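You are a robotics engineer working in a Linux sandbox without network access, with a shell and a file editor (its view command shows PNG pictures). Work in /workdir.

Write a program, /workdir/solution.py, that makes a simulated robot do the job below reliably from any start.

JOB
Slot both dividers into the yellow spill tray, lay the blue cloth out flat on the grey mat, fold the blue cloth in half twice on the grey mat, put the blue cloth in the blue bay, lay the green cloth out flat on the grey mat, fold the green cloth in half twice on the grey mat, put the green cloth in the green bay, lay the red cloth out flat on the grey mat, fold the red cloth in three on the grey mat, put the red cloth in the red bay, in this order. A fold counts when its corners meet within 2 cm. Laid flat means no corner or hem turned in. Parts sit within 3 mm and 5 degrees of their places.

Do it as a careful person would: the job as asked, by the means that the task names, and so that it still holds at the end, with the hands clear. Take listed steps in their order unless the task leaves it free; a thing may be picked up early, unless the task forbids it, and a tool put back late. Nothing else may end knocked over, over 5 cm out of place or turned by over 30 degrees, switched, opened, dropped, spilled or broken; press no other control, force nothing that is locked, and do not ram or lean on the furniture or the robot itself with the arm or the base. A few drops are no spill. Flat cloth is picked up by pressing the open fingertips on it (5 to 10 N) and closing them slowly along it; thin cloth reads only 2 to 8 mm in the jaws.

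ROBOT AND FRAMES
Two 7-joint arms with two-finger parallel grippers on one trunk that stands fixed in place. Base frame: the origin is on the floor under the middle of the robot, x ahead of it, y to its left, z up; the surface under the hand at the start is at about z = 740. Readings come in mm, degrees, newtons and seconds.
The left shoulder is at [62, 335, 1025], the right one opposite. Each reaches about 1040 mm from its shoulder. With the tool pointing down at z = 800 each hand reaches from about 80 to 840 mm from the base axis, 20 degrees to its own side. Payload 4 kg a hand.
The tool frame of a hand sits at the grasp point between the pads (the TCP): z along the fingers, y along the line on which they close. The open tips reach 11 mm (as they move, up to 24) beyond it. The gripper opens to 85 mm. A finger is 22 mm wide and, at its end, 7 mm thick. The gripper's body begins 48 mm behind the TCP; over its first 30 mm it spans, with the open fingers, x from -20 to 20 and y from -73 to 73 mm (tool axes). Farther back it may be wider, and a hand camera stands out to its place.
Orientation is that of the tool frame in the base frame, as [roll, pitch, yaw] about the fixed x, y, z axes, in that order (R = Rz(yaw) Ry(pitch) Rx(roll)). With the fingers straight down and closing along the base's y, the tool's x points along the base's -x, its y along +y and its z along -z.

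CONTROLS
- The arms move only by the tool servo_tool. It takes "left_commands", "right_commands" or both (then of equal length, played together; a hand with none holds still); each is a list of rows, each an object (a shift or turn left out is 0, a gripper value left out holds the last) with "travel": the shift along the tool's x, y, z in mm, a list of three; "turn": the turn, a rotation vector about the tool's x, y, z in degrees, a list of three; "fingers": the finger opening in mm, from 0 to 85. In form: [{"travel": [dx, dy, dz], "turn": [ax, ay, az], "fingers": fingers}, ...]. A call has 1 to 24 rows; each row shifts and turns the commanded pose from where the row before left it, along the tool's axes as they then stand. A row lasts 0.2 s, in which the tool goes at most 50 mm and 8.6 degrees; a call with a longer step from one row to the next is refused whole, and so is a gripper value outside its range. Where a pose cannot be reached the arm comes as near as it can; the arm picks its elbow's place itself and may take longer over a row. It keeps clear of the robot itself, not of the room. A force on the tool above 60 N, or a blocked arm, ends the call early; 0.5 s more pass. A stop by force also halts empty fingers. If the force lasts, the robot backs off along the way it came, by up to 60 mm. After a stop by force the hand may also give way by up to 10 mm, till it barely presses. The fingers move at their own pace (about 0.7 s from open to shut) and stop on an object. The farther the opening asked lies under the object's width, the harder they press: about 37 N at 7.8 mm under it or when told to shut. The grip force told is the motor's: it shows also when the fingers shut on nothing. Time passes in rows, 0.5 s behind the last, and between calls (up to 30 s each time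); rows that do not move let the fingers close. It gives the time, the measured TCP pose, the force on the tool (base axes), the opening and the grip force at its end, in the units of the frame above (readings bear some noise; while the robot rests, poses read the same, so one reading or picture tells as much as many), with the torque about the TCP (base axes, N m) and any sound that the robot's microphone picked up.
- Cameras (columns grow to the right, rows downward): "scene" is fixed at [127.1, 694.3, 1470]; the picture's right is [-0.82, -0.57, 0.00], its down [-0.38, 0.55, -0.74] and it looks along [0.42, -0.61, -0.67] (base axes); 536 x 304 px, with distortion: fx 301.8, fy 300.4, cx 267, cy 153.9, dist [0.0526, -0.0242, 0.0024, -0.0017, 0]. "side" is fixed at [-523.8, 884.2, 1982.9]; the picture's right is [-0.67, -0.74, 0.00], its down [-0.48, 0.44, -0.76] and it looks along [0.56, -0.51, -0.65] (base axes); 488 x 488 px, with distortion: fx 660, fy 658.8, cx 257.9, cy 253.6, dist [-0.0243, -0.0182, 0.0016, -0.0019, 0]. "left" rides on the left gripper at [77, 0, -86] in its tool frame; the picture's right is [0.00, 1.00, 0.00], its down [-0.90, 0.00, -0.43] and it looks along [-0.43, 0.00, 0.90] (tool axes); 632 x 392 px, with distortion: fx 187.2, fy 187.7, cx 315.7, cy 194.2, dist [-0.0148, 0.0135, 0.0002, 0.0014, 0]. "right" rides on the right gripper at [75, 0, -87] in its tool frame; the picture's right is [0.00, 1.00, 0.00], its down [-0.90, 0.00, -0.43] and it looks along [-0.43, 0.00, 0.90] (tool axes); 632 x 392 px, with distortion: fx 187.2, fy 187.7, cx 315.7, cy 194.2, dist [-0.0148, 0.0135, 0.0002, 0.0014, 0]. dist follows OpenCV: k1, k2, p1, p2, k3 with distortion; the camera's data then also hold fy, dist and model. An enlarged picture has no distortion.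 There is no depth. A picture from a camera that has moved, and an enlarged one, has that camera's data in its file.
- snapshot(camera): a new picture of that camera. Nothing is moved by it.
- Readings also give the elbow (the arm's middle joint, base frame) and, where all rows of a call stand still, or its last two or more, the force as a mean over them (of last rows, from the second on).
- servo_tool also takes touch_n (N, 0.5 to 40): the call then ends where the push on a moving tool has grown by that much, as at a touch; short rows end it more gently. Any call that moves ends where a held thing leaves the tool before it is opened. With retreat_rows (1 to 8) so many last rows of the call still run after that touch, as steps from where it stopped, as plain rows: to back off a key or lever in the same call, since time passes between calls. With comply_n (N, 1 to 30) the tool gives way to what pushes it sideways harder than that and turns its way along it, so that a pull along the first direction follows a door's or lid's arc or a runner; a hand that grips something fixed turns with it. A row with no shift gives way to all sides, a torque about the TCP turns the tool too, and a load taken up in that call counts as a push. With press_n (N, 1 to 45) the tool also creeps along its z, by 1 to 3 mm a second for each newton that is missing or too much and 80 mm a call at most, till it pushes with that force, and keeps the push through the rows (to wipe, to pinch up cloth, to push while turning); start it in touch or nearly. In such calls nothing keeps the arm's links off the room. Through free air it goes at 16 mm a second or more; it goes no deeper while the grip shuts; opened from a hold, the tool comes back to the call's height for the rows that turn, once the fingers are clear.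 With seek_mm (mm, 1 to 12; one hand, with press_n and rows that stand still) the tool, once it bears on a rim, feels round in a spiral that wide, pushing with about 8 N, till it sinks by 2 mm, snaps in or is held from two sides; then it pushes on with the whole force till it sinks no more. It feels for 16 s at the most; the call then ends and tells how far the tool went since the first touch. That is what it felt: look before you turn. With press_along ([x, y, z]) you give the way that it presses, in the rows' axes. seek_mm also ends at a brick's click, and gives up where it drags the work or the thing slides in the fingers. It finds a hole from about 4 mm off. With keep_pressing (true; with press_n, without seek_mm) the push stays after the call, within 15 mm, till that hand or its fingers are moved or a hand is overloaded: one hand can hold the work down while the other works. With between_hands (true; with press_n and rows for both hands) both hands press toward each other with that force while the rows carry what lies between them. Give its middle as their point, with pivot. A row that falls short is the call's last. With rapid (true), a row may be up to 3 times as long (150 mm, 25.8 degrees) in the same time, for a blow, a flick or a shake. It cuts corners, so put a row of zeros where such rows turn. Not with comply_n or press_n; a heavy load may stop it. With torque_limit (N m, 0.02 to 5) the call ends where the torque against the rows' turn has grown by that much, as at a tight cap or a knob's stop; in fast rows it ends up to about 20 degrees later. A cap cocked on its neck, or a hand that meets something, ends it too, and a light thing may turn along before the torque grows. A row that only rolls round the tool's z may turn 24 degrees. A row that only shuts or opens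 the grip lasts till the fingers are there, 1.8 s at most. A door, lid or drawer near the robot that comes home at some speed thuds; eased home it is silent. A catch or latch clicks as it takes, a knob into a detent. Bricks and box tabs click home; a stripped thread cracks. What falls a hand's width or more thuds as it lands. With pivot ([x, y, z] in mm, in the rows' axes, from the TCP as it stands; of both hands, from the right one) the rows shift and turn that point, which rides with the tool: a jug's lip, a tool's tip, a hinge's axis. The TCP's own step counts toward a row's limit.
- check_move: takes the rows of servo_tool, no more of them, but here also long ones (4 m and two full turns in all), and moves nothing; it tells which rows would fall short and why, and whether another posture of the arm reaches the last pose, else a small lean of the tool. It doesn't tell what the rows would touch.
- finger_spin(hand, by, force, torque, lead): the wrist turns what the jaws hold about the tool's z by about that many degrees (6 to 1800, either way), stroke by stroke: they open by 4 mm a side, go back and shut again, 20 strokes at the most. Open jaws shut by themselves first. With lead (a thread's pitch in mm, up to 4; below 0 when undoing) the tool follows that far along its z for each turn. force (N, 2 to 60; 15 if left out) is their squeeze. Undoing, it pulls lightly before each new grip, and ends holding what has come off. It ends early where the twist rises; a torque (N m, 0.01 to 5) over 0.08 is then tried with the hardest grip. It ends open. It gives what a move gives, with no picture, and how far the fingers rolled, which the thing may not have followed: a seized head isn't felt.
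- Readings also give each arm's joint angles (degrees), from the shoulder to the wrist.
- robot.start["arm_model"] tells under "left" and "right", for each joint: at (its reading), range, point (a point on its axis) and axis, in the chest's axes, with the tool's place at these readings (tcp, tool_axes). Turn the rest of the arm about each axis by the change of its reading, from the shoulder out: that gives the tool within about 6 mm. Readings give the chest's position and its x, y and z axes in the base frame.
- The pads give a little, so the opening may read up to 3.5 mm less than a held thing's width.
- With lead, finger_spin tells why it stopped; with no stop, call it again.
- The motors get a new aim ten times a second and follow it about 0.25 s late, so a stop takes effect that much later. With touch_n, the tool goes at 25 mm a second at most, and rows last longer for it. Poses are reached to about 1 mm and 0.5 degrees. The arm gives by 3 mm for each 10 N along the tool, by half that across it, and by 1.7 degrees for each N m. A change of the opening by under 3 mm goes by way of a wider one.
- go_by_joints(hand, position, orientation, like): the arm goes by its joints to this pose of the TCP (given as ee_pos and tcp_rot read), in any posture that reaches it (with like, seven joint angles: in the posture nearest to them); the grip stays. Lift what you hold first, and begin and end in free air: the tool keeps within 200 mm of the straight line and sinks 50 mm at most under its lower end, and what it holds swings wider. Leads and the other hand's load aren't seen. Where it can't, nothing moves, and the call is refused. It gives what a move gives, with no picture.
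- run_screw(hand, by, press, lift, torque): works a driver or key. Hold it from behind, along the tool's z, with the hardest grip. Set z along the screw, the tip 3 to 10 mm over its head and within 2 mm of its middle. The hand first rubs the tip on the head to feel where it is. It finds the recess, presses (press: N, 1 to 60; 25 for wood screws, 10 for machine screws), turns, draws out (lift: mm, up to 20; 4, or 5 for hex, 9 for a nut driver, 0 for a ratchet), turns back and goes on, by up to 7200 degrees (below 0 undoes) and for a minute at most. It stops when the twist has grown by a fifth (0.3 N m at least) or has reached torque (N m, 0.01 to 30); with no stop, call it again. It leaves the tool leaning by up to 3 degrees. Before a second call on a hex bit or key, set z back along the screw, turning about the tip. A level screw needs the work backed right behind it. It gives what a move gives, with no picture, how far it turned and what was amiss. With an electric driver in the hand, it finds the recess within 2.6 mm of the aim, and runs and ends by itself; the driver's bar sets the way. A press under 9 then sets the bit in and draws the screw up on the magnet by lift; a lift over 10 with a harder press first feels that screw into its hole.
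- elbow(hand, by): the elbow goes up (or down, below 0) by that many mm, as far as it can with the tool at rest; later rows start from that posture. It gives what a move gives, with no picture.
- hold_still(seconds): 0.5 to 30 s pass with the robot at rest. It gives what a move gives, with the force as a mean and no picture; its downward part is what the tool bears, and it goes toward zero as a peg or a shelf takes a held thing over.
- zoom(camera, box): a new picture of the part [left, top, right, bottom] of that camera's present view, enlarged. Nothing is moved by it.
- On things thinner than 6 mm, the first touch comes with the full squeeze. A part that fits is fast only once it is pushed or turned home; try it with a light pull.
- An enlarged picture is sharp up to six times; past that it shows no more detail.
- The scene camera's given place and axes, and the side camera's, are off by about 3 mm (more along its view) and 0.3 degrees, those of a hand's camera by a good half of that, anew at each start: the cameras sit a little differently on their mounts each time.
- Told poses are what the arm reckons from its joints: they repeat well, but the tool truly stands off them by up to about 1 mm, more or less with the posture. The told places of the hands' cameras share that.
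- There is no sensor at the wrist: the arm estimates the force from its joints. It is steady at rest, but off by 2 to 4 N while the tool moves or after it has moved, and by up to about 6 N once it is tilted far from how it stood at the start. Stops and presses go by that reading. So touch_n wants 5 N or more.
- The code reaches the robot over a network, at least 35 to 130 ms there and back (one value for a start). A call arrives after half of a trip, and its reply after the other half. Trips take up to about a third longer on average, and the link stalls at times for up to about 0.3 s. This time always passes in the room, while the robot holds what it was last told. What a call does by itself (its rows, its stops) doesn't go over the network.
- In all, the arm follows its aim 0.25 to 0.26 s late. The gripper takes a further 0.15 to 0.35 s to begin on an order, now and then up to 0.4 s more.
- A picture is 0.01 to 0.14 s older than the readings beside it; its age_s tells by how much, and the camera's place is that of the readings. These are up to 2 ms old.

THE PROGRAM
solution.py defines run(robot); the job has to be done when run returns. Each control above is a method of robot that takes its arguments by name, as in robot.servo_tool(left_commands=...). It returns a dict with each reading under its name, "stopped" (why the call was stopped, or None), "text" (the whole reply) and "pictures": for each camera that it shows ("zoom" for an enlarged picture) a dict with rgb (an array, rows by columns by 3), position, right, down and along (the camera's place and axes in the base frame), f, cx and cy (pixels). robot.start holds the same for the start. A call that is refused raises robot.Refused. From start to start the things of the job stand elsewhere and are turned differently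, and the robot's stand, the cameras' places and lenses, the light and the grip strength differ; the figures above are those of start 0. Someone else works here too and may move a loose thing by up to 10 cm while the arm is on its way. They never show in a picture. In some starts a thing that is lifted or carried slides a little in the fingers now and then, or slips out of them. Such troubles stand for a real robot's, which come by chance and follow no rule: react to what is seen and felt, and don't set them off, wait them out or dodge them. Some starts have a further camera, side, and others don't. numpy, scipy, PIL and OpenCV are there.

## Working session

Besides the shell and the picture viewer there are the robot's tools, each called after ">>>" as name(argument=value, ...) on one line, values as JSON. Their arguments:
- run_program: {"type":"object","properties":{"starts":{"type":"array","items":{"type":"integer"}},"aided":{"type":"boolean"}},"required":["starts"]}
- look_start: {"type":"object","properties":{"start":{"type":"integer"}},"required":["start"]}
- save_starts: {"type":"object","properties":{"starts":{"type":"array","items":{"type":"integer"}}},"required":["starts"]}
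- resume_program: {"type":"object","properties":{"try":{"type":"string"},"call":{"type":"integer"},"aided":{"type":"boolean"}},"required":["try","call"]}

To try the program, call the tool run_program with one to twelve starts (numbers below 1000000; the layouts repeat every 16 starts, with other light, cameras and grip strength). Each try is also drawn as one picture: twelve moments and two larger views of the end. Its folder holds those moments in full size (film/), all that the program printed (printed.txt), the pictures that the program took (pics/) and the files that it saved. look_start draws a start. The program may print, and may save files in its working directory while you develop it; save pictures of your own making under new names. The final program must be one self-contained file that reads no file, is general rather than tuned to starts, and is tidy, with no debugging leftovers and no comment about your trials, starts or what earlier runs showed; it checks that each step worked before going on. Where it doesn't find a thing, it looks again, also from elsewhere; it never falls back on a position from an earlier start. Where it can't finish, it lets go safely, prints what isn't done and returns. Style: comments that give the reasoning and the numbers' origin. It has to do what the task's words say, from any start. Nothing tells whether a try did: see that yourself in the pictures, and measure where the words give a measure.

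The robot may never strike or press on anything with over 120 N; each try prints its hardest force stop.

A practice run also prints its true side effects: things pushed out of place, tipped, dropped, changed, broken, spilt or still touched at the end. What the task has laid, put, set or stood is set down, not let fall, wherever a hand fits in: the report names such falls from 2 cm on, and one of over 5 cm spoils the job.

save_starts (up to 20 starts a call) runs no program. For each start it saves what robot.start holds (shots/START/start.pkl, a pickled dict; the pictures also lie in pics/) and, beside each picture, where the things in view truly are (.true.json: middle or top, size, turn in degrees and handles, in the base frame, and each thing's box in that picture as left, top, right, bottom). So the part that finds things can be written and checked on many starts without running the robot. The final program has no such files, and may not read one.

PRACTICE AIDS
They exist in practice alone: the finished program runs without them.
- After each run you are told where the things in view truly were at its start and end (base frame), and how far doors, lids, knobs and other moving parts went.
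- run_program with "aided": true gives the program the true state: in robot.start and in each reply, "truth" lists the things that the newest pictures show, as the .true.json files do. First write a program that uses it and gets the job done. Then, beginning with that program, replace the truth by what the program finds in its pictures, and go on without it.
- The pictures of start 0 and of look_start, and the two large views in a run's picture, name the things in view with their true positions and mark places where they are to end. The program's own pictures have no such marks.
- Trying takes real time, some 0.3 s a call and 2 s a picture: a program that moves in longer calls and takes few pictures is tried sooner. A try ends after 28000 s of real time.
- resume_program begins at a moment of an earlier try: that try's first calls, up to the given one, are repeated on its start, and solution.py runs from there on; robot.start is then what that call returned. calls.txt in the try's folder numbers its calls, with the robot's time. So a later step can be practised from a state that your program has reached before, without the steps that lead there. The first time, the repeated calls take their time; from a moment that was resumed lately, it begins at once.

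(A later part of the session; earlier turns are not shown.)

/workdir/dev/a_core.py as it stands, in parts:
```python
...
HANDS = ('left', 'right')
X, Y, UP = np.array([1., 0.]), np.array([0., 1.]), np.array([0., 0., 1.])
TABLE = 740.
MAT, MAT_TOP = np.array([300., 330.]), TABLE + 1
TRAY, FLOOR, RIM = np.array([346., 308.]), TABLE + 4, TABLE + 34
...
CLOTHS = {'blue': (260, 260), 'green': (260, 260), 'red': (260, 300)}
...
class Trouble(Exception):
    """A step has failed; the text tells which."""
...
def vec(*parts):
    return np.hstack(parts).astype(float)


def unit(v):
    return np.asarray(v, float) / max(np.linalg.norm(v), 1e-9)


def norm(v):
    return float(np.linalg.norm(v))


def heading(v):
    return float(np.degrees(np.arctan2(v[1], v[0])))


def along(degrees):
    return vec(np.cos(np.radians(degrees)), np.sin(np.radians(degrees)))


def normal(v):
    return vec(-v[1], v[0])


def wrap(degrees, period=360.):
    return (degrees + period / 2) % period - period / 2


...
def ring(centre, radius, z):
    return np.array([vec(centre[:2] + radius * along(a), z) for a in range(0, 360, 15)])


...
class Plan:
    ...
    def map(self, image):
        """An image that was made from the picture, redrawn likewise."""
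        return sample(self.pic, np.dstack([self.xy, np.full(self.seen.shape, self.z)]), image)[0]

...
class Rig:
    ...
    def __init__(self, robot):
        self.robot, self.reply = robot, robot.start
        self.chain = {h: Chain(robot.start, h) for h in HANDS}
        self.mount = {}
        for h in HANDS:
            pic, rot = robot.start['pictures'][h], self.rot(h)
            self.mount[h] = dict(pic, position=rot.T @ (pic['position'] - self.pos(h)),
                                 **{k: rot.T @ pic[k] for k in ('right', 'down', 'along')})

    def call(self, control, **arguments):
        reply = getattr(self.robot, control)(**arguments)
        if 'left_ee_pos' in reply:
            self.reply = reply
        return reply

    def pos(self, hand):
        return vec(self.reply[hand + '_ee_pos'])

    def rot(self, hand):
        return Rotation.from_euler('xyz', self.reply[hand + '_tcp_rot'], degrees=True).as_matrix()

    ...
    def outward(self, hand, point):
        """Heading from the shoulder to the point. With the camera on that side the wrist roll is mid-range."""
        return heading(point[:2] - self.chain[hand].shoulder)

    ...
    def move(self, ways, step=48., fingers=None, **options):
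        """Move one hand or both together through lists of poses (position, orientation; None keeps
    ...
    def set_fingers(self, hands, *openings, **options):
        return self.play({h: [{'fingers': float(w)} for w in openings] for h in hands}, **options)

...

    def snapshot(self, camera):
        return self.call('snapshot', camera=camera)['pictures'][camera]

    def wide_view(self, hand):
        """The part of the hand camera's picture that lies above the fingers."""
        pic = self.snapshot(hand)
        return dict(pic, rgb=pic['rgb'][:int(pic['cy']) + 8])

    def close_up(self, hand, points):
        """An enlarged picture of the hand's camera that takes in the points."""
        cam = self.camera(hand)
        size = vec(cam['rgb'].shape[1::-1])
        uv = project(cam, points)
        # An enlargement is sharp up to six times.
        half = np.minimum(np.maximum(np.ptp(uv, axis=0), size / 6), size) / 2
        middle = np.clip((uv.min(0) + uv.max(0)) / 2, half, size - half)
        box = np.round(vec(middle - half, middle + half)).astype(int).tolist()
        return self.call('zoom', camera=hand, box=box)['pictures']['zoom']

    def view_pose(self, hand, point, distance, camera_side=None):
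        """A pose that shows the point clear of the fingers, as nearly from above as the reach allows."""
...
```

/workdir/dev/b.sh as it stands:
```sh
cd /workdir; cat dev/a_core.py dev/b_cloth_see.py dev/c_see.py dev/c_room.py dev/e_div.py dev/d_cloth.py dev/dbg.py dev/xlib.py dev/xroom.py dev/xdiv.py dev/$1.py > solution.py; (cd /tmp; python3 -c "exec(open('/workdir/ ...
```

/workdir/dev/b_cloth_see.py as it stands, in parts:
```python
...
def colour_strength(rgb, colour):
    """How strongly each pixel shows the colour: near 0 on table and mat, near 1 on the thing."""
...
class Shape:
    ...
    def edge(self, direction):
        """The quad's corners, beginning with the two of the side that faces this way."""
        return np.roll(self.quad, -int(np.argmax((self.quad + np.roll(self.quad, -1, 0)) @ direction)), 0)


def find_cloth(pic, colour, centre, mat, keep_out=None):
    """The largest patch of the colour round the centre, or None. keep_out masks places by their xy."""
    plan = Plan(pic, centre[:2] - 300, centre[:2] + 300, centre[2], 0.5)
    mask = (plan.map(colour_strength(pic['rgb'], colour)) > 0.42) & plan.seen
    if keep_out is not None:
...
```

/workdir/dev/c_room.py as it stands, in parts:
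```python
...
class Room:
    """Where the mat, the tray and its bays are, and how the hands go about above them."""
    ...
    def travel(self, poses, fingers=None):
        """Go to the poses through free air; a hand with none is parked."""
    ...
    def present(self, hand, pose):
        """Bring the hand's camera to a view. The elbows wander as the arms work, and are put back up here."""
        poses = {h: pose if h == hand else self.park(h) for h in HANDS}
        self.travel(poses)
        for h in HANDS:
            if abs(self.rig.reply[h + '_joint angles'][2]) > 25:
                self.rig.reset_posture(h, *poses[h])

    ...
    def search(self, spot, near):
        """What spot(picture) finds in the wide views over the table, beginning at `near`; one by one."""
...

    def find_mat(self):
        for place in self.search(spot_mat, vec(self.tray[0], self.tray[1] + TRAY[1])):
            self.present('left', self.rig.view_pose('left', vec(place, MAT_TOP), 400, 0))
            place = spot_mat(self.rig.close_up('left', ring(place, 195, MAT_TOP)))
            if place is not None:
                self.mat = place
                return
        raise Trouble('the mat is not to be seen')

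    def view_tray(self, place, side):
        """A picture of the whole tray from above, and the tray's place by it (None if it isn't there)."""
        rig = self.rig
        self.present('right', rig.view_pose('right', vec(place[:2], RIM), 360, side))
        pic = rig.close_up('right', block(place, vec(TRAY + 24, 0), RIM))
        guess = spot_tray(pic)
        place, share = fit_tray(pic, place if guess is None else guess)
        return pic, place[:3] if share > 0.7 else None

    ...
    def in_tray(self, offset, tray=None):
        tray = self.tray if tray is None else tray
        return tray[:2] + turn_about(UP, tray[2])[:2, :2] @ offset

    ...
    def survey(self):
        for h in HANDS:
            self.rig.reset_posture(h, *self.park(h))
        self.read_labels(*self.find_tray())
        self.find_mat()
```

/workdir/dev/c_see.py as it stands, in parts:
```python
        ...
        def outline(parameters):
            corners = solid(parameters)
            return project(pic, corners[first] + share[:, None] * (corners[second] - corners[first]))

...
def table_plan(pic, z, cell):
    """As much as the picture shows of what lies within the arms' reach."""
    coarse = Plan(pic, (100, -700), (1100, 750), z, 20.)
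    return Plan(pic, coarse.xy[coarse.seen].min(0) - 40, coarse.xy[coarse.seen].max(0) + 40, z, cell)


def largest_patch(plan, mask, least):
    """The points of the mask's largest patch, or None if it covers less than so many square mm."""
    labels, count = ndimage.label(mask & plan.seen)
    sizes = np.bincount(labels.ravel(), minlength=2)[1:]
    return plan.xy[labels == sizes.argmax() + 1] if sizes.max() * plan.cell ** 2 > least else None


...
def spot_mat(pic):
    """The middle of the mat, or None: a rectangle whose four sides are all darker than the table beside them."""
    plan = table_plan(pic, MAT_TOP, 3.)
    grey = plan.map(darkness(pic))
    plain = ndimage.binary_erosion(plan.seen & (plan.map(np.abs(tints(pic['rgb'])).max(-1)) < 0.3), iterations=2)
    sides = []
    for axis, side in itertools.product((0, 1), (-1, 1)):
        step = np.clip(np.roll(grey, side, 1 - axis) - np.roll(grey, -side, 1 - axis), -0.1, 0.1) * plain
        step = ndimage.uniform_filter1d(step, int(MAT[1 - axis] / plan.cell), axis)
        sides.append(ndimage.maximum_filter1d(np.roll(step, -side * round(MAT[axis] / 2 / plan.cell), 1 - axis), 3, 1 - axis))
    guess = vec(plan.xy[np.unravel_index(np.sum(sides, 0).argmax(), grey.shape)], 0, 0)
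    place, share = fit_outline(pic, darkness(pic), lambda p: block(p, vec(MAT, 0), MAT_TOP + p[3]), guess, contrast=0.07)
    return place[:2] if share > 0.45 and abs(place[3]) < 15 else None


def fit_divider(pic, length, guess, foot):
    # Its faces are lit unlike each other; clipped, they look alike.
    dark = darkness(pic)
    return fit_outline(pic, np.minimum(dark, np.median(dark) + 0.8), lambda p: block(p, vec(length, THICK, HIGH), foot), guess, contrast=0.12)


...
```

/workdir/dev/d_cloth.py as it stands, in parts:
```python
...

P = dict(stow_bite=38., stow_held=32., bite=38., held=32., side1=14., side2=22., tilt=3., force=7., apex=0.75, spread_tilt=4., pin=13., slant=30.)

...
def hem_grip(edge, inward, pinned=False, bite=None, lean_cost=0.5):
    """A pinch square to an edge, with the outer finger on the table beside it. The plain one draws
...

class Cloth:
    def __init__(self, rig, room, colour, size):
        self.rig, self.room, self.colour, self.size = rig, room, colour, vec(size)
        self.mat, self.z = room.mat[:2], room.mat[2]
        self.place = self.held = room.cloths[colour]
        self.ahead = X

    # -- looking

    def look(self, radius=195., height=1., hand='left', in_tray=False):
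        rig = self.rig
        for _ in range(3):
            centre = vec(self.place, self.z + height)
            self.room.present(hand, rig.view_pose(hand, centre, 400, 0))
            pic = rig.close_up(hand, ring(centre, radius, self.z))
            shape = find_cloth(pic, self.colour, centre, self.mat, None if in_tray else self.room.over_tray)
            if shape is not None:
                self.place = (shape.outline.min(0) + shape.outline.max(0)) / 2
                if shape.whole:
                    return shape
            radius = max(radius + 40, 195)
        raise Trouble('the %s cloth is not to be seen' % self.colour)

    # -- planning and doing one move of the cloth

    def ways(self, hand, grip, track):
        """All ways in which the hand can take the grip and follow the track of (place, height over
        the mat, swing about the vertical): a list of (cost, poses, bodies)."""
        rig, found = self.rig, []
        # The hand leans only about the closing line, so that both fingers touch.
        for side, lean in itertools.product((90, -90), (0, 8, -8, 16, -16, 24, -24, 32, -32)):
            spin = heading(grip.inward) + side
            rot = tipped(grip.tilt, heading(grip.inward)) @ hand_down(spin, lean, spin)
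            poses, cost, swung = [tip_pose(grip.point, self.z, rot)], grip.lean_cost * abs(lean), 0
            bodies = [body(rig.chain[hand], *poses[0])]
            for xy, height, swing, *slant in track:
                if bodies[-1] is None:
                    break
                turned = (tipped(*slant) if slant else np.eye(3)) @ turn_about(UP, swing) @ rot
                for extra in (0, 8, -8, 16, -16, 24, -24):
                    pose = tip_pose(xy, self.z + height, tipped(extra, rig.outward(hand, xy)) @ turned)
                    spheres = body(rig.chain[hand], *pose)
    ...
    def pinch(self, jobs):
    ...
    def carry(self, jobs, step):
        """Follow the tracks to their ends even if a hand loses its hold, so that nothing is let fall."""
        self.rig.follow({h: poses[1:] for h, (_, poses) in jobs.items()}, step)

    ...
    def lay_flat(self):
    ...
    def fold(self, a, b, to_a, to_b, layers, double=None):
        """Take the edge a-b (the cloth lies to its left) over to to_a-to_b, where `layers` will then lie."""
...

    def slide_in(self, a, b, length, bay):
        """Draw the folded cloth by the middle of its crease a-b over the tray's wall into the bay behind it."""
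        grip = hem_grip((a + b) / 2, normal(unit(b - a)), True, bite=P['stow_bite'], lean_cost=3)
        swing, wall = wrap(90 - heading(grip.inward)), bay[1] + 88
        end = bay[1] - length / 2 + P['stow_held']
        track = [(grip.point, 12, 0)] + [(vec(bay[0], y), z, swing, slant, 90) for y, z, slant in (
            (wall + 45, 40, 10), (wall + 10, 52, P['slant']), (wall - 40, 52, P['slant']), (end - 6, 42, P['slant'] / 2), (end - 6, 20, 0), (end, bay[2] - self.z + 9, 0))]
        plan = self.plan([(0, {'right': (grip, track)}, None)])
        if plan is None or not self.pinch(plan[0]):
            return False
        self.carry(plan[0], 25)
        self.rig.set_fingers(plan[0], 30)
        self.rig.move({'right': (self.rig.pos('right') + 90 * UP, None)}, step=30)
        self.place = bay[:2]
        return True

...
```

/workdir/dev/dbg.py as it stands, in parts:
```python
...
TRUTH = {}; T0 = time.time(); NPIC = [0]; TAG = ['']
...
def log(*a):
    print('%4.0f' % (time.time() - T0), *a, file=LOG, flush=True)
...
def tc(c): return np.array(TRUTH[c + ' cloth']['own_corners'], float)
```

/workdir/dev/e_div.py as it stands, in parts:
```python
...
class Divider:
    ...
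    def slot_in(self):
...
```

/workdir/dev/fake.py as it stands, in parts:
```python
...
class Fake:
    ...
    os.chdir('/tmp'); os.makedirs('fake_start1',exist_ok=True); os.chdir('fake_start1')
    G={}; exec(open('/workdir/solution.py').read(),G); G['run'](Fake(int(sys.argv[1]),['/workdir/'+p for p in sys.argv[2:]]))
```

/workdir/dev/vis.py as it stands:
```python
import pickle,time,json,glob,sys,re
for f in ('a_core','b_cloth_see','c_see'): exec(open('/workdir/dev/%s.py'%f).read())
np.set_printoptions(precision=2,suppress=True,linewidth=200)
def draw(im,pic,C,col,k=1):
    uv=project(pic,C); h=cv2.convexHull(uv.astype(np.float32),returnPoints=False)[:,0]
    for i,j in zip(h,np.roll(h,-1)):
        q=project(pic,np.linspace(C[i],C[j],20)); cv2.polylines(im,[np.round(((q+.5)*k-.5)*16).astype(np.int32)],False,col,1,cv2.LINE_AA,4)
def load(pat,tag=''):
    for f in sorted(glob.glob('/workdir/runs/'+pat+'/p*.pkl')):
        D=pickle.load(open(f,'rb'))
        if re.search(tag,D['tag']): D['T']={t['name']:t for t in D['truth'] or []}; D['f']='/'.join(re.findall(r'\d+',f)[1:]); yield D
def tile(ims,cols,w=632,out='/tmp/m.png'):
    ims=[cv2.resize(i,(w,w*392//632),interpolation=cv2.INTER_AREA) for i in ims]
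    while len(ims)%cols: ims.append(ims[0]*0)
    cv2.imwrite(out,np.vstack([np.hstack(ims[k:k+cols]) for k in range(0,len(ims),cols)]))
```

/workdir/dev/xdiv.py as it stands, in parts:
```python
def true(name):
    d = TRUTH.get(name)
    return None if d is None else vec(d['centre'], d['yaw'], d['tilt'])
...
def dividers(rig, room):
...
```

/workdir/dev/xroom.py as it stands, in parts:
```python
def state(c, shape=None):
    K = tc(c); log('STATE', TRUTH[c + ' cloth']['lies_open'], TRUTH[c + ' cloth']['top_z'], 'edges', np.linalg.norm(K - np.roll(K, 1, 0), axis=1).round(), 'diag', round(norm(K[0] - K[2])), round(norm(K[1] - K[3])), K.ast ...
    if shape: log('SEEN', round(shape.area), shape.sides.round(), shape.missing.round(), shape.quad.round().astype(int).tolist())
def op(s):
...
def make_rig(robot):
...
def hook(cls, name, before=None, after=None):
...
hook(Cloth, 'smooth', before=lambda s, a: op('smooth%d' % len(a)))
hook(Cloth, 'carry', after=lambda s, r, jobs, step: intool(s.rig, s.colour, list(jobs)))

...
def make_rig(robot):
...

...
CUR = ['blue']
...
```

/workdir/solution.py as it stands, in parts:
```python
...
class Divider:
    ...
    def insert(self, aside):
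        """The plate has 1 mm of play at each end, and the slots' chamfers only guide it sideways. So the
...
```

```bash
cd /workdir; ls -d runs/020_*; python3 dev/ops.py runs/020_* | cut -c1-110 | head -120
```

```text
runs/020_start0
runs/020_start1
runs/020_start11
runs/020_start2
runs/020_start4
runs/020_start7
0 lay110 L8R24 2.0 8.5 > 0.84 z 1 1 1 1
0 lay211 L2R2 24.4 23.7 > 0.85 z 1 1 1 1 stopped in row 4 (right hand): the held thing left the tool; the comm
0 lay216 L2R2 2.9 2.9 > 0.93 z 1 1 1 1 | 255 240 252 245 m 5 2 0 13
0 lay225W L2R2 2.9 2.9 > 0.95 z 11 15 18 14 | 257 256 256 249 m 13 7 2 3
0 smooth2 R2 > 0.95 z 11 13 17 14 | 247 243 255 259 m 9 7 4 7
0 lay227W L2R2 1.6 4.0 > 1.0 z 1 1 1 1 | 258 258 249 256 m 4 2 3 3
0 fold1 p1 t4 b40 R4L4 1.6 1.2 > 0.6 z 1 1 1 17 d 22 225 235 242 254 261 | 132 324 321 254 m 3 4 200 1 stopped
0 fold2 p0 t2 b34 L2R24 2.3 2.3 > 0.35 z 1 15 1 24 d 30 92 106 188 231 259 | 249 143 242 61 m 8 14 16 26 right
0 stow p0 t2 b34 R2 4.4 > 0.28 z 4 16 4 21 d 4 77 81 174 180 181
0 single L2 3.2 > 0.52 z 5 1 1 18
0 lay197 L2R2 16.4 15.2 > 0.54 z 2 1 1 19 stopped in row 6 (left hand): the held thing left the tool; the comm
0 lay197 L2R2 2.9 2.3 > 0.96 z 1 2 17 14 | 247 254 254 255 m 5 11 8 2
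0 smooth3 L2 > 0.98 z 1 2 11 17 | 245 256 253 255 m 1 5 7 1
0 fold1 p1 t4 b40 R4L4 2.0 2.3 > 0.51 z 11 2 5 8 d 1 9 249 250 256 257 | 127 257 123 259 m 3 3 1 4
0 fold2 p1 t4 b40 L4R24 4.0 3.2 > 0.27 z 6 1 8 17 d 7 8 13 18 25 27 | 130 126 133 129 m 5 3 1 4
0 stow p1 t4 b40 R4 6.8 > 0.24 z 6 4 11 19 d 8 10 12 15 17 18
0 single L24 2.3 > 0.62 z 1 1 1 1
0 lay202 L2R2 12.3 12.0 > 0.62 z 1 1 2 1 stopped in row 7 (left hand): the held thing left the tool; the comma
0 lay192 L2R2 2.0 2.9 > 0.95 z 10 1 2 0 | 292 251 285 257 m 0 17 1 4
0 lay255W L2R2 4.0 2.3 > 0.98 z 1 17 16 13 | 253 298 251 297 m 2 2 8 15
0 smooth2 L2 > 0.99 z 1 15 17 13 | 253 299 252 297 m 2 2 3 7
0 third1 p1 t4 b34 L4R4 5.2 2.3 > 0.7 z 1 4 7 13 d 117 121 244 251 269 280 | 202 252 206 260 m 1 0 0 1
0 third2 p1 t4 b34 L4R4 2.0 2.3 > 0.36 z 17 3 3 11 d 73 82 247 251 255 267 | 262 104 259 105 m 4 2 1 1
0 stow p0 t4 b40 R4 6.8 > 0.34 z 20 8 12 33 d 66 83 238 240 249 252
1 lay221W L2R16 2.9 2.9 > 0.95 z 1 1 1 1 | 242 255 247 255 m 2 1 0 1
1 smooth0  > 0.95 z 1 1 1 1 | 242 255 248 255 m 3 1 0 2
1 lay225W L2R2 3.5 2.9 > 0.98 z 13 12 14 13 | 260 258 258 258 m 4 5 1 0 stopped in row 9 (left hand): the held
1 fold1 p0 t4 b40 R2L2 1.6 1.6 > 0.52 z 3 4 10 12 d 11 22 254 257 257 261 | 263 140 260 128 m 3 5 1 0
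1 fold2 p1 t2 b34 L2R24 4.5 3.5 > 0.27 z 3 13 12 5 d 10 13 15 16 23 30 | 130 142 130 136 m 10 1 4 2
1 stow p1 t4 b34 R4 10.2 > 0.26 z 7 17 14 10 d 12 16 16 19 23 31
1 single L2 3.2 > 0.33 z 13 5 20 10
1 single L2 3.2 > 0.33 z 11 4 1 1
1 single L2 5.1 > 0.56 z 0 5 20 3
1 lay206 L2R2 2.9 3.5 > 0.93 z 1 11 1 1 | 245 249 251 258 m 16 1 1 5
1 smooth1 R2 > 0.95 z 1 11 1 1 | 247 252 250 262 m 12 1 1 4
1 lay220W L2R2 2.9 4.8 > 0.4 z 1 2 1 23 stopped in row 9 (right hand): the held thing left the tool; the comma
1 lay195 L2R2 1.9 2.6 > 0.69 z 1 1 0 18
1 lay220 L2R2 5.8 3.2 > 0.96 z 16 16 12 14 | 255 254 251 256 m 6 4 5 15
1 smooth2 L2 > 0.97 z 12 16 12 18 | 255 253 250 257 m 2 3 5 10
1 fold1 p0 t4 b34 R2L2 1.6 2.6 > 0.51 z 10 3 5 17 d 15 19 234 245 248 259 | 125 263 134 261 m 2 2 5 7
1 fold2 p0 t4 b34 R4L24 4.5 3.2 > 0.26 z 16 18 2 16 d 2 11 13 16 26 28 | 130 118 143 132 m 1 3 4 12
1 stow p0 t4 b40 R4 9.3 > 0.24 z 10 14 4 15 d 12 13 17 18 21 31
1 single L16 2.6 > 0.67 z 1 9 1 0
1 lay220W L8R32 > 0.67 z 1 9 1 0 left hand out of reach, approached as far as the arm can: row 17 (row 
1 lay220 L2R2 2.9 2.9 > 0.96 z 10 1 2 0 | 259 303 257 283 m 3 1 30 3
1 lay253W L2R2 3.2 2.6 > 0.98 z 1 16 12 14 | 255 300 259 297 m 1 1 2 21
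1 lay269W L2R2 2.6 3.8 > 0.96 z 1 17 1 14 | 255 298 251 299 m 3 1 1 23
1 smooth1 L2 > 0.96 z 1 13 1 14 | 255 298 251 300 m 4 1 0 14
1 lay267W L2R2 3.2 1.6 > 0.96 z 1 14 1 14 | 255 294 249 300 m 4 0 2 14 stopped in row 10 (right hand): the hel
1 smooth1 L2 > 0.99 z 1 11 6 14 | 254 301 261 300 m 3 0 4 9
1 lay270W L2R2 2.9 1.6 > 0.98 z 1 11 1 15 | 255 301 256 300 m 1 1 6 9
1 smooth2 L2 > 0.99 z 0 10 7 15 | 254 302 262 300 m 3 1 5 8
1 lay268W L2R2 2.6 2.9 > 0.96 z 16 7 10 1 | 300 258 298 247 m 6 2 9 4
1 smooth2 R2 >
11 lay87 L2R24 2.3 2.6 > 0.54 z 9 2 9 1
11 lay116 L8R24 2.3 4.3 > 0.75 z 3 13 2 1
11 lay196 L2R2 15.2 15.5 > 0.74 z 1 13 1 1 stopped in row 6 (right hand): the held thing left the tool; the co
11 lay199 L2R2 15.2 15.8 > 0.76 z 1 13 1 1 stopped in row 6 (right hand): the held thing left the tool; the co
11 lay199 L2R2 2.0 2.0 > 0.98 z 11 1 1 24 | 254 258 254 251 m 3 3 19 3
11 smooth1 R2 > 0.99 z 11 1 1 8 | 253 259 256 249 m 3 3 1 1
11 fold1 p0 t2 b40 R2L2 1.7 1.7 > 0.49 z 6 1 1 5 d 10 17 246 252 255 261 | 259 106 258 129 m 5 2 6 6
11 fold2 p0 t4 b40 L4R32 3.6 7.3 > 0.26 z 6 1 9 6 d 11 16 27 35 35 48 | 126 130 128 128 m 13 1 3 2
11 stow p1 t2 b34 R2 9.6 > 0.24 z 11 4 11 11 d 6 10 14 29 35 40
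11 single L2 3.3 > 0.55 z 12 8 1 12
11 lay132 L2R2 1.7 2.3 > 0.43 z 1 1 1 12
11 lay192 L2R2 4.0 3.3 > 0.36 z 1 5 14 1 stopped in row 9 (left hand): the held thing left the tool; the comma
11 lay134 L8R8 > 0.36 z 1 3 13 1 stopped in row 8 (right hand): the force on the tool passed its limit 
11 lay188 L2R16 3.3 2.3 > 0.72 z 1 1 14 18
11 single L2 4.0 > 0.46 z 12 1 0 22
11 single L2 2.0 > 0.53 z 1 1 19 1
11 lay127 L16R8 2.6 2.3 > 0.83 z 14 0 1 1
11 lay204 L2R2 24.1 24.1 > 0.85 z 17 0 1 1 stopped in row 4 (right hand): the held thing left the tool; the co
11 lay202 L2R2 3.6 7.9 > 0.98 z 12 2 1 1 | 253 256 256 257 m 8 2 17 6
11 smooth3 L2 > 1.0 z 11 1 1 1 | 256 258 258 256 m 5 3 18 3
11 lay226W L2R2 2.6 2.0 >
2 single L2 2.4 > 0.53 z 1 0 2 16
2 lay201 L2R2 2.4 2.0 > 0.99 z 11 1 4 1 | 258 260 261 251 m 4 0 17 1
2 smooth1 R2 > 0.94 z 12 1 4 1 | 244 239 258 260 m 3 7 3 7
2 lay228W L2R2 2.4 2.4 > 0.98 z 2 12 5 15 | 259 255 258 244 m 3 11 1 2
2 smooth1 R2 > 0.96 z 3 12 5 7 | 260 257 257 240 m 1 8 1 1
2 lay226W L2R2 2.4 1.5 > 0.96 z 2 13 1 11 | 246 256 256 255 m 3 5 4 1
2 fold1 p1 t2 b34 R3L3 2.4 1.5 > 0.5 z 2 8 13 12 d 5 5 246 248 251 253 | 128 263 128 255 m 1 3 2 1
2 fold2 p0 t2 b40 R3L24 3.6 3.2 > 0.25 z 16 5 9 8 d 4 4 5 5 7 8 | 132 129 135 124 m 0 2 7 4 stopped in row 11 
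2 stow p0 t2 b34 R3 3.2 > 0.25 z 22 9 12 10 d 1 8 9 12 20 21
2 single L2 3.2 > 0.3 z 8 1 2 15
2 lay97 L2R16 2.0 3.2 > 0.31 z 1 2 1 22
2 single L2 2.4 > 0.44 z 9 1 25 2
2 lay212 L2R2 2.4 2.0 > 0.74 z 7 16 17 5
2 lay222W L2R2 2.8 2.0 > 0.94 z 4 2 4 1 | 249 253 255 255 m 17 1 6 1
2 smooth2 L2 > 0.98 z 2 3 4 1 | 257 255 259 258 m 0 17 0 4
2 lay228W L2R2 2.4 2.4 > 0.93 z 1 4 4 1 | 246 255 244 260 m 1 2 3 17
2 smooth1 L2 > 0.96 z 1 1 3 1 | 248 256 255 260 m 1 2 5 18
2 lay227W L2R2 20.4 20.0 > 0.92 z 2 3 5 1 | 244 252 243 259 m 1 2 4 17 stopped in row 5 (left hand): the held 
2 smooth1 L2 > 0.95 z 1 1 3 1 | 243 256 252 260 m 0 0 3 21
2 lay226W L2R2 2.4 2.4 > 0.95 z 1 4 4 1 | 245 258 246 260 m 0 1 1 17
2 smooth1 L2 >
4 single L2 2.9 > 0.68 z 1 2 1 16
4 lay149 L2R16 7.5 8.1 > 0.7 z 1 0 1 16 stopped in row 8 (right hand): the held thing left the tool; the comma
4 lay160 L8R2 2.9 3.9 > 0.81 z 14 12 5 1
4 lay220 L2R2 2.9 7.5 > 0.99 z 1 9 2 22 | 259 257 254 248 m 3 25 1 1
4 smooth1 R2 > 0.99 z 1 9 2 18 | 259 257 254 248 m 3 3 1 1
4 fold1 p1 t4 b40 R4L4 3.1 2.3 > 0.5 z 1 13 6 7 d 10 19 239 243 251 256 | 122 262 128 259 m 3 4 5 2
4 fold2 p1 t4 b40 R4L24 4.4 3.9 > 0.23 z 1 5 3 11 d 5 7 12 15 19 21 | 103 136 125 130 m 3 1 4 11 stopped in ro
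4 stow p1 t2 b34 R2 > 0.24 z 1 5 4 13 d 4 7 10 12 12 14
4 stow p1 t2 b34 R2 8.8 > 0.25 z 4 16 6 9 d 9 14 19 24 26 33
4 single L2 2.9 > 0.7 z 2 3 1 13
4 lay223W L2R2 2.9 8.1 > 0.96 z 1 1 7 15 | 244 252 259 255 m 15 2 19 0
4 smooth2 L2 > 0.98 z 1 1 7 18 | 248 257 259 254 m 6 5 19 0
4 lay224W L16R8 2.3 2.3 > 0.96 z 2 20 12 1 | 240 256 263 259 m 4 6 6 10
4 smooth3 L16 > 1.0 z 3 19 12 1 | 257 257 258 258 m 3 3 1 5
4 fold1 p1 t4 b40 R4L4 3.6 2.9 > 0.52 z 3 14 9 18 d 9 9 249 250 254 256 | 127 259 129 258 m 1 1 0 2
4 fold2 p0 t4 b40 R4L24 4.4 6.8 > 0.26 z 10 5 5 10 d 4 9 10 12 14 20 | 133 125 132 134 m 0 3 1 7 stopped in ro
4 stow p0 t4 b34 R4 6.5 > 0.23 z 19 8 10 11 d 5 5 7 9 10 11
4 single L2 3.1 > 0.28 z 19 6 1 5
4 lay90 L2R16 3.9 6.5 > 0.44 z 23 4 1 7
4 single L2 2.3 > 0.67 z 11 5 9 9
4 lay142 L8R8 3.1 0.0 > 0.66 z 17 13 9 14
4 single L2 2.1 > 0.58 z 14 14 4 6
4 lay151 L2R16 2.9 1.3 > 0.72 z 1 10 1 1
4 lay214 L8R2 3.6 9.1 > 0.77 z 1 1 11 1
```

```bash
cd /workdir; python3 - <<'E'
import json,glob,pickle
T={}
for f in glob.glob('/workdir/shots/0/pics/*.true.json'):
    for t in json.load(open(f))['things']: T[t['name']]=t
for k,v in T.items(): print(v)
E
cat runs/031_start0/printed.txt; head -5 runs/031_start0/calls.txt
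```

```text
{'name': 'long divider', 'centre': [787.0, -132.0, 760.0], 'size': [340.0, 16.0, 40.0], 'yaw': -90.0, 'tilt': 0, 'foot_top_z': [740.0, 780.0], 'box': [-1, 262, 183, 287]}
{'name': 'short divider', 'centre': [673.0, -217.0, 765.0], 'size': [164.0, 4.0, 40.0], 'yaw': -84.0, 'tilt': 0, 'foot_top_z': [745.0, 785.0], 'box': [-31, 222, 79, 244]}
{'name': 'blue cloth', 'centre': [387.0, 435.0, 757.0], 'corners': [[501.0, 435.0, 748.0], [359.0, 516.0, 762.0], [309.0, 440.0, 747.0], [398.0, 325.0, 743.0]], 'top_z': 795.0, 'own_corners': [[378.0, 500.0, 741.0], [314.0, 404.0, 743.0], [398.0, 325.0, 743.0], [471.0, 517.0, 741.0]], 'lies_open': 0.36, 'box': [295, -8, 444, 144]}
{'name': 'grey mat', 'top': [425.0, 60.0, 741.0], 'size': [330.0, 300.0], 'yaw': -90.0}
{'name': 'blue bay', 'top': [369.0, -222.0, 744.0], 'size': [164.0, 167.0], 'yaw': -90.0}
{'name': 'green cloth', 'centre': [704.0, 400.0, 755.0], 'corners': [[760.0, 340.0, 753.0], [756.0, 462.0, 742.0], [620.0, 463.0, 741.0], [600.0, 391.0, 743.0]], 'top_z': 788.0, 'own_corners': [[713.0, 438.0, 741.0], [775.0, 392.0, 741.0], [700.0, 462.0, 773.0], [620.0, 463.0, 741.0]], 'lies_open': 0.26, 'box': [305, 195, 370, 266]}
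{'name': 'green bay', 'top': [540.0, -222.0, 744.0], 'size': [164.0, 167.0], 'yaw': -90.0}
{'name': 'red cloth', 'centre': [686.0, 115.0, 758.0], 'corners': [[771.0, 69.0, 741.0], [664.0, 231.0, 742.0], [611.0, 129.0, 760.0], [754.0, 19.0, 741.0]], 'top_z': 790.0, 'own_corners': [[669.0, 129.0, 741.0], [765.0, 20.0, 742.0], [666.0, 57.0, 781.0], [664.0, 231.0, 742.0]], 'lies_open': 0.27, 'box': [159, 202, 256, 263]}
{'name': 'red bay', 'top': [455.0, -374.0, 744.0], 'size': [132.0, 338.0], 'yaw': -90.0}
{'name': 'spill tray', 'centre': [455.0, -290.0, 757.0], 'size': [312.0, 350.0, 34.0], 'yaw': -90.0, 'tilt': 0, 'foot_top_z': [740.0, 774.0], 'box': [-37, 72, 69, 217]}
{'name': 'divider stand', 'centre': [694.0, -214.0, 748.0], 'size': [140.0, 70.0, 17.0], 'yaw': -84.0, 'tilt': 0, 'foot_top_z': [740.0, 757.0], 'box': [-11, 217, 93, 254]}
1 8.8 s go_by_joints
2 16.2 s go_by_joints
3 17.5 s servo_tool
4 17.6 s snapshot
5 20.6 s servo_tool
```

```bash
cd /workdir; python3 - <<'E'
s=open('dev/a_core.py').read()
s=s.replace("""        self.mount = {}
        for h in HANDS:""","""        self.mount = {}
        self.trim = {h: np.zeros(3) for h in HANDS}  # How far each camera truly sits from its told place, in tool axes.
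        for h in HANDS:""")
s=s.replace("""        return self.call('zoom', camera=hand, box=box)['pictures']['zoom']""","""        pic = self.call('zoom', camera=hand, box=box)['pictures']['zoom']
        return dict(pic, position=pic['position'] + self.rot(hand) @ self.trim[hand])""")
s=s.replace("""    def snapshot(self, camera):
        return self.call('snapshot', camera=camera)['pictures'][camera]

""","")
s=s.replace("""        pic = self.snapshot(hand)
""","""        pic = self.call('snapshot', camera=hand)['pictures'][hand]
""")
open('dev/a_core.py','w').write(s)

s=open('dev/c_see.py').read()
s=s.replace('''"""The middle of the mat, or None: a rectangle whose four sides are all darker than the table beside them."""''','''"""The middle of the mat's top, or None: a rectangle whose four sides are all darker than the table beside them."""''')
s=s.replace("return place[:2] if share > 0.45 and abs(place[3]) < 15 else None","return vec(place[:2], MAT_TOP + place[3]) if share > 0.45 and abs(place[3]) < 15 else None")
s=s.replace('''def fit_divider(pic''','''def spot_cloth(pic, colour, keep_out):
    """About where the cloth lies, or None."""
    plan = table_plan(pic, TABLE + 10, 3.)
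    mask = ndimage.binary_closing(plan.map(colour_strength(pic['rgb'], colour)) > 0.42) & ~keep_out(plan.xy)
    points = largest_patch(plan, mask, 3000, 1.3 * np.prod(CLOTHS[colour]))
    return None if points is None else (points.min(0) + points.max(0)) / 2


def fit_divider(pic''')
s=s.replace('''def largest_patch(plan, mask, least):
    """The points of the mask's largest patch, or None if it covers less than so many square mm."""
    labels, count = ndimage.label(mask & plan.seen)
    sizes = np.bincount(labels.ravel(), minlength=2)[1:]
    return plan.xy[labels == sizes.argmax() + 1] if sizes.max() * plan.cell ** 2 > least else None''','''def largest_patch(plan, mask, least, most=np.inf):
    """The points of the mask's largest patch that covers between so many square mm, or None."""
    labels = ndimage.label(mask & plan.seen)[0]
    sizes = np.bincount(labels.ravel(), minlength=2)[1:] * plan.cell ** 2
    sizes[sizes > most] = 0
    return plan.xy[labels == sizes.argmax() + 1] if sizes.max() > least else None''')
open('dev/c_see.py','w').write(s)

s=open('dev/c_room.py').read()
a=s.index("    def find_mat(self):"); b=s.index("    def view_tray")
s=s[:a]+'''    def view_mat(self, place, side):
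        self.present('left', self.rig.view_pose('left', vec(place[:2], MAT_TOP), 400, side))
        return spot_mat(self.rig.close_up('left', ring(place, 215, MAT_TOP)))

    def find_mat(self):
        """Two opposite views give the mat's true place, and so the error of the camera that is to measure the cloths."""
        rig = self.rig
        for place in self.search(spot_mat, vec(self.tray[0], self.tray[1] + TRAY[1])):
            first, second = (self.view_mat(place, rig.outward('left', place) + side) for side in (-90, 90))
            if first is not None and second is not None and norm(first - second) < 20:
                self.mat = (first + second)[:2] / 2
                rig.trim['left'] = rig.rot('left').T @ (vec(self.mat, MAT_TOP) - second)
                return
        raise Trouble('the mat is not to be seen')

'''+s[b:]
open('dev/c_room.py','w').write(s)
E
cat > /tmp/t.py <<'E'
exec(open('/workdir/dev/vis.py').read())
import collections
for D in load('031_*',''):
    p=D['pic']
    if p['f']<250 and 'spill tray' in D['T']:
        p=dict(p,rgb=p['rgb'][:202]); t=vec(D['T']['spill tray']['centre'][:2]); o=[]
        for c in CLOTHS:
            r=spot_cloth(p,c,lambda xy:(np.abs(xy-t)<TRAY/2+4).all(-1)); k=D['T'].get(c+' cloth')
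            o.append('-' if r is None else 'FALSE%s'%r if k is None else round(norm(r-k['centre'][:2])))
        if any(x!='-' and (isinstance(x,str) or x>60) for x in o): print(D['f'],p['position'].round(),o)
E
python3 /tmp/t.py | head -50
```

```text
0/004 [ 499. -250. 1188.] [23, '-', 63]
0/010 [ 506.   15. 1187.] [24, 69, 55]
20/010 [ 457.   66. 1186.] [16, 78, 28]
20/018 [ 648. -251. 1188.] [73, 25, 7]
20/026 [ 650.  228. 1187.] [70, 22, 13]
20/034 [ 470.  230. 1188.] [14, 68, 21]
26/010 [ 502.  -33. 1187.] [21, 65, '-']
28/004 [ 500. -251. 1188.] [18, 74, '-']
9/018 [ 650.  227. 1188.] [66, 15, 12]
9/026 [ 648. -251. 1186.] [73, '-', 6]
```

```bash
cd /workdir; cp dev/d_cloth.py dev/old3_d_cloth.py; python3 - <<'E'
s=open('dev/d_cloth.py').read()
a=s.index("class Cloth:"); b=s.index("    # -- planning and doing")
s=s[:a]+'''class Cloth:
    def __init__(self, rig, room, colour):
        self.rig, self.room, self.colour, self.size = rig, room, colour, vec(CLOTHS[colour])
        self.mat, self.z = room.mat, MAT_TOP
        self.place = self.held = None
        self.ahead = X

    # -- looking

    def view(self, place, radius, height):
        """The outline, if the cloth lies about there and is wholly in view."""
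        rig = self.rig
        for _ in range(3):
            centre = vec(place, MAT_TOP + height)
            self.room.present('left', rig.view_pose('left', centre, 400, 0))
            shape = find_cloth(rig.close_up('left', ring(centre, radius, MAT_TOP)), self.colour, centre, self.mat, self.room.over_tray)
            if shape is None:
                break
            self.place = place = (shape.outline.min(0) + shape.outline.max(0)) / 2
            if shape.whole:
                return shape
            radius = max(radius + 40, 195)
        return None

    def look(self, radius=195., height=1.):
        known = [] if self.place is None else [self.place]
        spots = self.room.search(lambda pic: spot_cloth(pic, self.colour, self.room.over_tray), self.mat + vec(150, 230))
        for place in itertools.chain(known, spots):
            shape = self.view(place, radius, height)
            if shape is not None:
                return shape
        raise Trouble('the %s cloth is not to be seen' % self.colour)

'''+s[b:]
a=s.index("    def slide_in(")
s=s[:a]+'''    def fold_edge(self, shape, side, depth, layers, open_side=None):
        """Lay the edge that faces `side` so deep inside the opposite one. Returns the new outline, or None if it hasn't the due size."""
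        for _ in range(3):
            a, b, c, d = shape.edge(side)
            folded = self.fold(a, b, d + depth * unit(a - d), c + depth * unit(b - c), layers, open_side)
            shape = self.look(170, layers + 1)
            if folded:
                due = vec(norm(b - a), (norm(d - a) + depth) / 2)
                return shape if np.abs(shape.extent(side) - due).max() < P['tol'] else None
        return None

    def fold_in_four(self, shape):
        first = self.ahead
        shape = self.fold_edge(shape, first, 0, 2)
        # One of the two creases is to face the tray, and the packet to lie abreast of its bay.
        second = -Y if first[0] else -X * np.sign(self.room.labels[self.colour][0])
        return shape and self.fold_edge(shape, second, P['short2'], 4, -first)

    def fold_in_three(self, shape):
        shape = self.fold_edge(shape, -Y, self.size[1] / 3 + P['short3'], 2)
        return shape and self.fold_edge(shape, Y, 0, 3)

    def slide_in(self, shape):
        """Draw the packet by the middle of its crease over the tray's wall into the bay behind it."""
        room, (a, b, _, d) = self.room, shape.edge(-Y)
        grip = hem_grip((a + b) / 2, normal(unit(b - a)), True, bite=P['stow_bite'], lean_cost=3)
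        (x, y), back, wall = room.labels[self.colour], room.tray[2] + 90, TRAY[1] / 2
        end, swing = y - norm(d - a) / 2 + P['stow_held'], wrap(back - heading(grip.inward))
        track = [(grip.point, 12, 0)] + [(room.in_tray(vec(x, y)), z, swing, slant, back) for y, z, slant in (
            (wall + 45, 40, 10), (wall + 10, 52, P['slant']), (wall - 40, 52, P['slant']), (end - 6, 42, P['slant'] / 2), (end - 6, 20, 0), (end, 12, 0))]
        return self.deliver([(0, {'right': (grip, track)}, None)])

    def lower_in(self, shape):
        """Lift the strip by one end and trail it along its bay, the same side up."""
        choices, bay = [], self.room.in_tray(self.room.labels[self.colour])
        for side, way in itertools.product((X, -X), (1, -1)):
            a, b, _, d = shape.edge(side)
            inward, length, ahead = normal(unit(b - a)), norm(d - a), way * along(self.room.tray[2])
            grip = hem_grip((a + b) / 2, inward, True, lean_cost=3)
            hang, floor, swing = length - P['held'], FLOOR - MAT_TOP, wrap(heading(ahead) - heading(-inward))
            end, tail = bay + (length / 2 - P['held'] + 5) * ahead, bay - (length / 2 + 8) * ahead
            track = [(grip.point + 0.3 * hang * inward, 0.7 * hang, 0), (grip.point + 0.8 * hang * inward, hang + 65, 0),
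                     (tail, hang + 65, swing), (tail, floor + hang + 5, swing)]
            track += [(end - hang * s * ahead, floor + 8 + hang * z, swing) for s, z in ((0.75, 0.85), (0.3, 0.4), (0, 0))]
            choices.append((0.1 * abs(swing), {'right': (grip, track)}, None))
        return self.deliver(choices)

    def deliver(self, choices):
        plan = self.plan(choices)
        if plan is None or not self.pinch(plan[0]):
            return False
        self.carry(plan[0], 25)
        self.rig.set_fingers(plan[0], 30)
        self.rig.move({'right': (self.rig.pos('right') + 90 * UP, None)}, step=30)
        return True

    def seen_in_bay(self):
        rig, room = self.rig, self.room
        centre = vec(room.in_tray(room.labels[self.colour]), FLOOR + 6)
        room.present('right', rig.view_pose('right', centre, 360, 0))
        return find_cloth(rig.close_up('right', ring(centre, 170, FLOOR)), self.colour, centre, self.mat)

    def put_away(self):
        square = self.size[0] == self.size[1]
        for _ in range(P['tries']):
            shape = (self.fold_in_four if square else self.fold_in_three)(self.lay_flat())
            for _ in range(3 * bool(shape)):
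                if (self.slide_in if square else self.lower_in)(shape):
                    return self.seen_in_bay()
                shape = self.look(170, 5)
        raise Trouble('the %s cloth is not folded' % self.colour)
'''
s=s.replace("P = dict(","P = dict(tol=14., tries=2, short2=7., short3=5., ")
open('dev/d_cloth.py','w').write(s)
s=open('dev/b_cloth_see.py').read()
s=s.replace('''        return np.roll(self.quad, -int(np.argmax((self.quad + np.roll(self.quad, -1, 0)) @ direction)), 0)
''','''        return np.roll(self.quad, -int(np.argmax((self.quad + np.roll(self.quad, -1, 0)) @ direction)), 0)

    def extent(self, direction):
        """How far the outline spans along the side that faces this way, and square to it."""
        a, b = self.edge(direction)[:2]
        return np.ptp(self.outline @ np.column_stack([unit(b - a), normal(unit(b - a))]), axis=0)
''')
open('dev/b_cloth_see.py','w').write(s)

s=open('dev/xroom.py').read()
s=s.replace("""hook(Cloth, 'carry',""","""hook(Cloth, 'fold', before=lambda s, a, b, c, d, layers, *r: op('fold%d' % layers))
hook(Cloth, 'deliver', before=lambda s, *a: op('stow'))
hook(Cloth, 'seen_in_bay', after=lambda s, r: (state(s.colour, r), log('BAY', (tc(s.colour)[:, :2] - TRUTH[s.colour + ' bay']['top'][:2]).astype(int).tolist(), true('spill tray'))))
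hook(Cloth, 'carry',""")
s=s.replace("shape.quad.round().astype(int).tolist())","shape.quad.round().astype(int).tolist(), 'EXT', shape.extent(X).round())")
open('dev/xroom.py','w').write(s)
E
cat > dev/x16.py <<'E'
def run(robot):
    rig = make_rig(robot); room = Room(rig); CUR[0] = None
    try:
        op('survey'); room.survey(); log('DIV trim', rig.trim['left'])
        for d in dividers(rig, room): d.slot_in()
        log('DIV DONE')
    except Trouble as e: log('DIV TROUBLE', e); print(e); return
    for c in CLOTHS:
        if rig.reply['time_s'] > 800: break
        op('begin ' + c); C = Cloth(rig, room, c); CUR[0] = c
        try: C.put_away()
        except Trouble as e: log('!! TROUBLE', e); print(e); break
    room.travel({})
E
cat > dev/ops.py <<'E'
import sys,re,json,numpy as np
# one line per start, one field per operation
for d in sys.argv[1:]:
    t=open(d+'/log.txt').read(); print('\n==',d.split('/')[-1],re.findall(r't=([\d.]+)',t)[-1:],end=' ')
    for blk in t.split(' OP ')[1:]:
        name=blk.split('\n')[0]
        if name.startswith(('survey','locate','take','gauge','insert')): continue
        plan=re.findall(r'PLAN (.*)',blk)
        if plan and plan[-1]=="None" and not name.startswith(('fold','stow')) and 'STATE' not in blk: continue
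        pr=[l for l in blk.split(' corner in tool')[0].split('\n') if 'press_n' in l]
        gaps=re.findall(r'gap=([\d.]+)',pr[-1]) if pr and not name.startswith('smooth') else ''
        st=re.findall(r'STATE (\S+) (\S+) .*(\[\[.*\]\])',blk); seen=re.findall(r'SEEN (\d+) (\[.*?\]) (\[.*?\]).*EXT (\[.*?\])',blk)
        pl=''.join(h[0].upper()+n for h,n in re.findall(r"'(\w+)', (\d+)",plan[-1])) or 'NOPLAN' if plan else ''
        out=[name,pl,*gaps,'>']; nums=lambda x: re.sub(r'[\[\].]','',x).split()
        if st:
            K=np.array(json.loads(st[0][2])); out+=[st[0][0]]
            D=np.sort(np.linalg.norm(K[:,None,:2]-K[:,:2],axis=2)[np.triu_indices(4,1)]).round().astype(int); D3=np.sort(np.linalg.norm(K[:,None]-K,axis=2)[np.triu_indices(4,1)]).round().astype(int)
            if float(st[0][0])>.9 or name.startswith(('fold','stow')): out+=['z',*(K[:,2]-741)]
            if name.startswith(('fold','stow')): out+=['d',*(D[:4] if D[-1]>150 else [D[-1],'3d',D3[-1]])]
            if seen and float(st[0][0])>.85: out+=['|',*nums(seen[0][1]),'m',*nums(seen[0][2])]
            elif seen and name.startswith(('fold','stow')): out+=['| e',*nums(seen[0][3])]
        print('\n ' if name.startswith('begin') else '',*out,*['!'+re.sub(r'stopped in row \d+ |the ','',x)[:40] for x in re.findall(r'!! (.*)',blk) if 'held thing' not in x and 'as much as' not in x],end=';')
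print()
E
bash dev/b.sh x16
```

```text
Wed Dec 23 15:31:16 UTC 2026
```

```bash
cd /workdir; grep -E "OP|zoom" runs/020_start0/log.txt | cut -c1-50 | tr '\n' '|' | sed 's/ \+/ /g' | cut -c1-1800; cat > /tmp/t.py <<'E'
import sys,os; sys.path.insert(0,'/workdir/dev')
from fake import *
os.chdir('/tmp'); os.makedirs('fake_start0',exist_ok=True); os.chdir('fake_start0')
G={}; exec(open('/workdir/solution.py').read(),G); globals().update(G)
import re
def pics(tag,k=0): 
    return [f for f in sorted(glob.glob('/workdir/runs/020_start0/p*.pkl')) if pickle.load(open(f,'rb'))['tag'].startswith(tag)]
for col,seq in (('blue',None),):
    pass
L=sorted(glob.glob('/workdir/runs/020_start0/p*.pkl')); tags=[pickle.load(open(f,'rb'))['tag'] for f in L]
def go(col,first):
    R=Fake(0,L[first:]); rig=make_rig(R); room=Room(rig); room.mat=vec(425,60); room.tray=vec(455,-290,0); room.labels=dict(blue=vec(-85,67),green=vec(85,67),red=vec(0,-83))
    C=Cloth(rig,room,col); C.place=room.mat; CUR[0]=col; P['tol']=50
    print(C.put_away())
i=[k for k,t in enumerate(tags) if t.startswith('fold1')]; j=[k for k,t in enumerate(tags) if t.startswith('third1')]
go('green',i[1]-1); go('red',j[0]-1)
E
python3 /tmp/t.py; python3 dev/ops.py /tmp/fake_start0
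```

```text
 22 #4 zoom left | 23 OP lay110| 174 #16 zoom left lay110| 175 OP lay211| 249 #26 zoom left lay211| 250 OP lay216| 386 #36 zoom left lay216| 387 OP lay225W| 549 #45 zoom left lay225W| 549 OP smooth2| 589 #51 zoom left smooth2| 590 OP lay227W| 776 #62 zoom left lay227W| 777 OP fold1 p1 t4 b40| 852 #72 zoom left fold1 p1 t4 b40| 853 OP fold2 p0 t2 b34| 942 #82 zoom left fold2 p0 t2 b34| 943 OP stow p0 t2 b34|1041 #91 zoom right stow p0 t2 b34|1045 #93 zoom left stow p0 t2 b34|1046 OP single|1136 #102 zoom left single|1137 OP lay197|1177 #111 zoom left lay197|1177 OP lay197|1261 #120 zoom left lay197|1262 OP smooth3|1293 #128 zoom left smooth3|1294 OP fold1 p1 t4 b40|1338 #137 zoom left fold1 p1 t4 b40|1338 OP fold2 p1 t4 b40|1394 #147 zoom left fold2 p1 t4 b40|1395 OP stow p1 t4 b40|1452 #156 zoom right stow p1 t4 b40|1456 #158 zoom left stow p1 t4 b40|1457 OP single|1539 #167 zoom left single|1540 OP lay202|1587 #177 zoom left lay202|1588 OP lay192|1738 #187 zoom left lay192|1738 OP lay226W|1742 OP lay255W|1869 #198 zoom left lay255W|1869 OP smooth2|1890 #204 zoom left smooth2|1891 OP third1 p1 t4 b34|1964 #213 zoom left third1 p1 t4 b34|1964 OP third2 p1 t4 b34|2054 #223 zoom left third2 p1 t4 b34|2055 OP stow p0 t4 b40|2164 #233 zoom right stow p0 t4 b40|

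== fake_start0 ['0.0']  smooth1 L0 > 0.51 ! ! ! ! ! ! ! ! !; lay98 R8L32 2 2 > 0.27 ! ! ! ! ! ! ! ! ! ! ! ! ! ! !; single L0 2 > ! ! ! ! ! ! ! ! ! ! ! ! ! ! ! !;Traceback (most recent call last):
  File "/tmp/t.py", line 16, in <module>
    go('green',i[1]-1); go('red',j[0]-1)
    ~~^^^^^^^^^^^^^^^^
  File "/tmp/t.py", line 14, in go
    print(C.put_away())
          ~~~~~~~~~~^^
  File "<string>", line 1306, in put_away
  File "<string>", line 1177, in lay_flat
  File "<string>", line 1391, in g
  File "<string>", line 963, in look
Trouble: the green cloth is not to be seen
```

```bash
cd /workdir; sed -i 's/    print(C.put_away())/    C.lay_flat=C.look; print(C.put_away())/' /tmp/t.py; python3 /tmp/t.py; python3 dev/ops.py /tmp/fake_start0 | sed 's/ !//g'
```

```text
<Shape object at 0x7f0ccd328180>
<Shape object at 0x7f0cc3132580>

== fake_start0 ['0.0']  fold2 R3L3 2 2 > 0.51 z 11 2 5 8 d 1 9 249 250 | e 263 131; fold4 L3R16 2 2 > 0.27 z 6 1 8 17 d 27 3d 28 | e 130 135; stow R3 2 > 0.24 z 6 4 11 19 d 18 3d 23 | e 124 131; fold2 L3R3 2 2 > 0.7 z 1 4 7 13 d 117 121 244 251 | e 211 265; fold3 L3R3 2 2 > 0.36 z 17 3 3 11 d 73 82 247 251 | e 106 264; stow R3 2 > 0.34 z 20 8 12 33 d 66 83 238 240 | e 112 256;
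```

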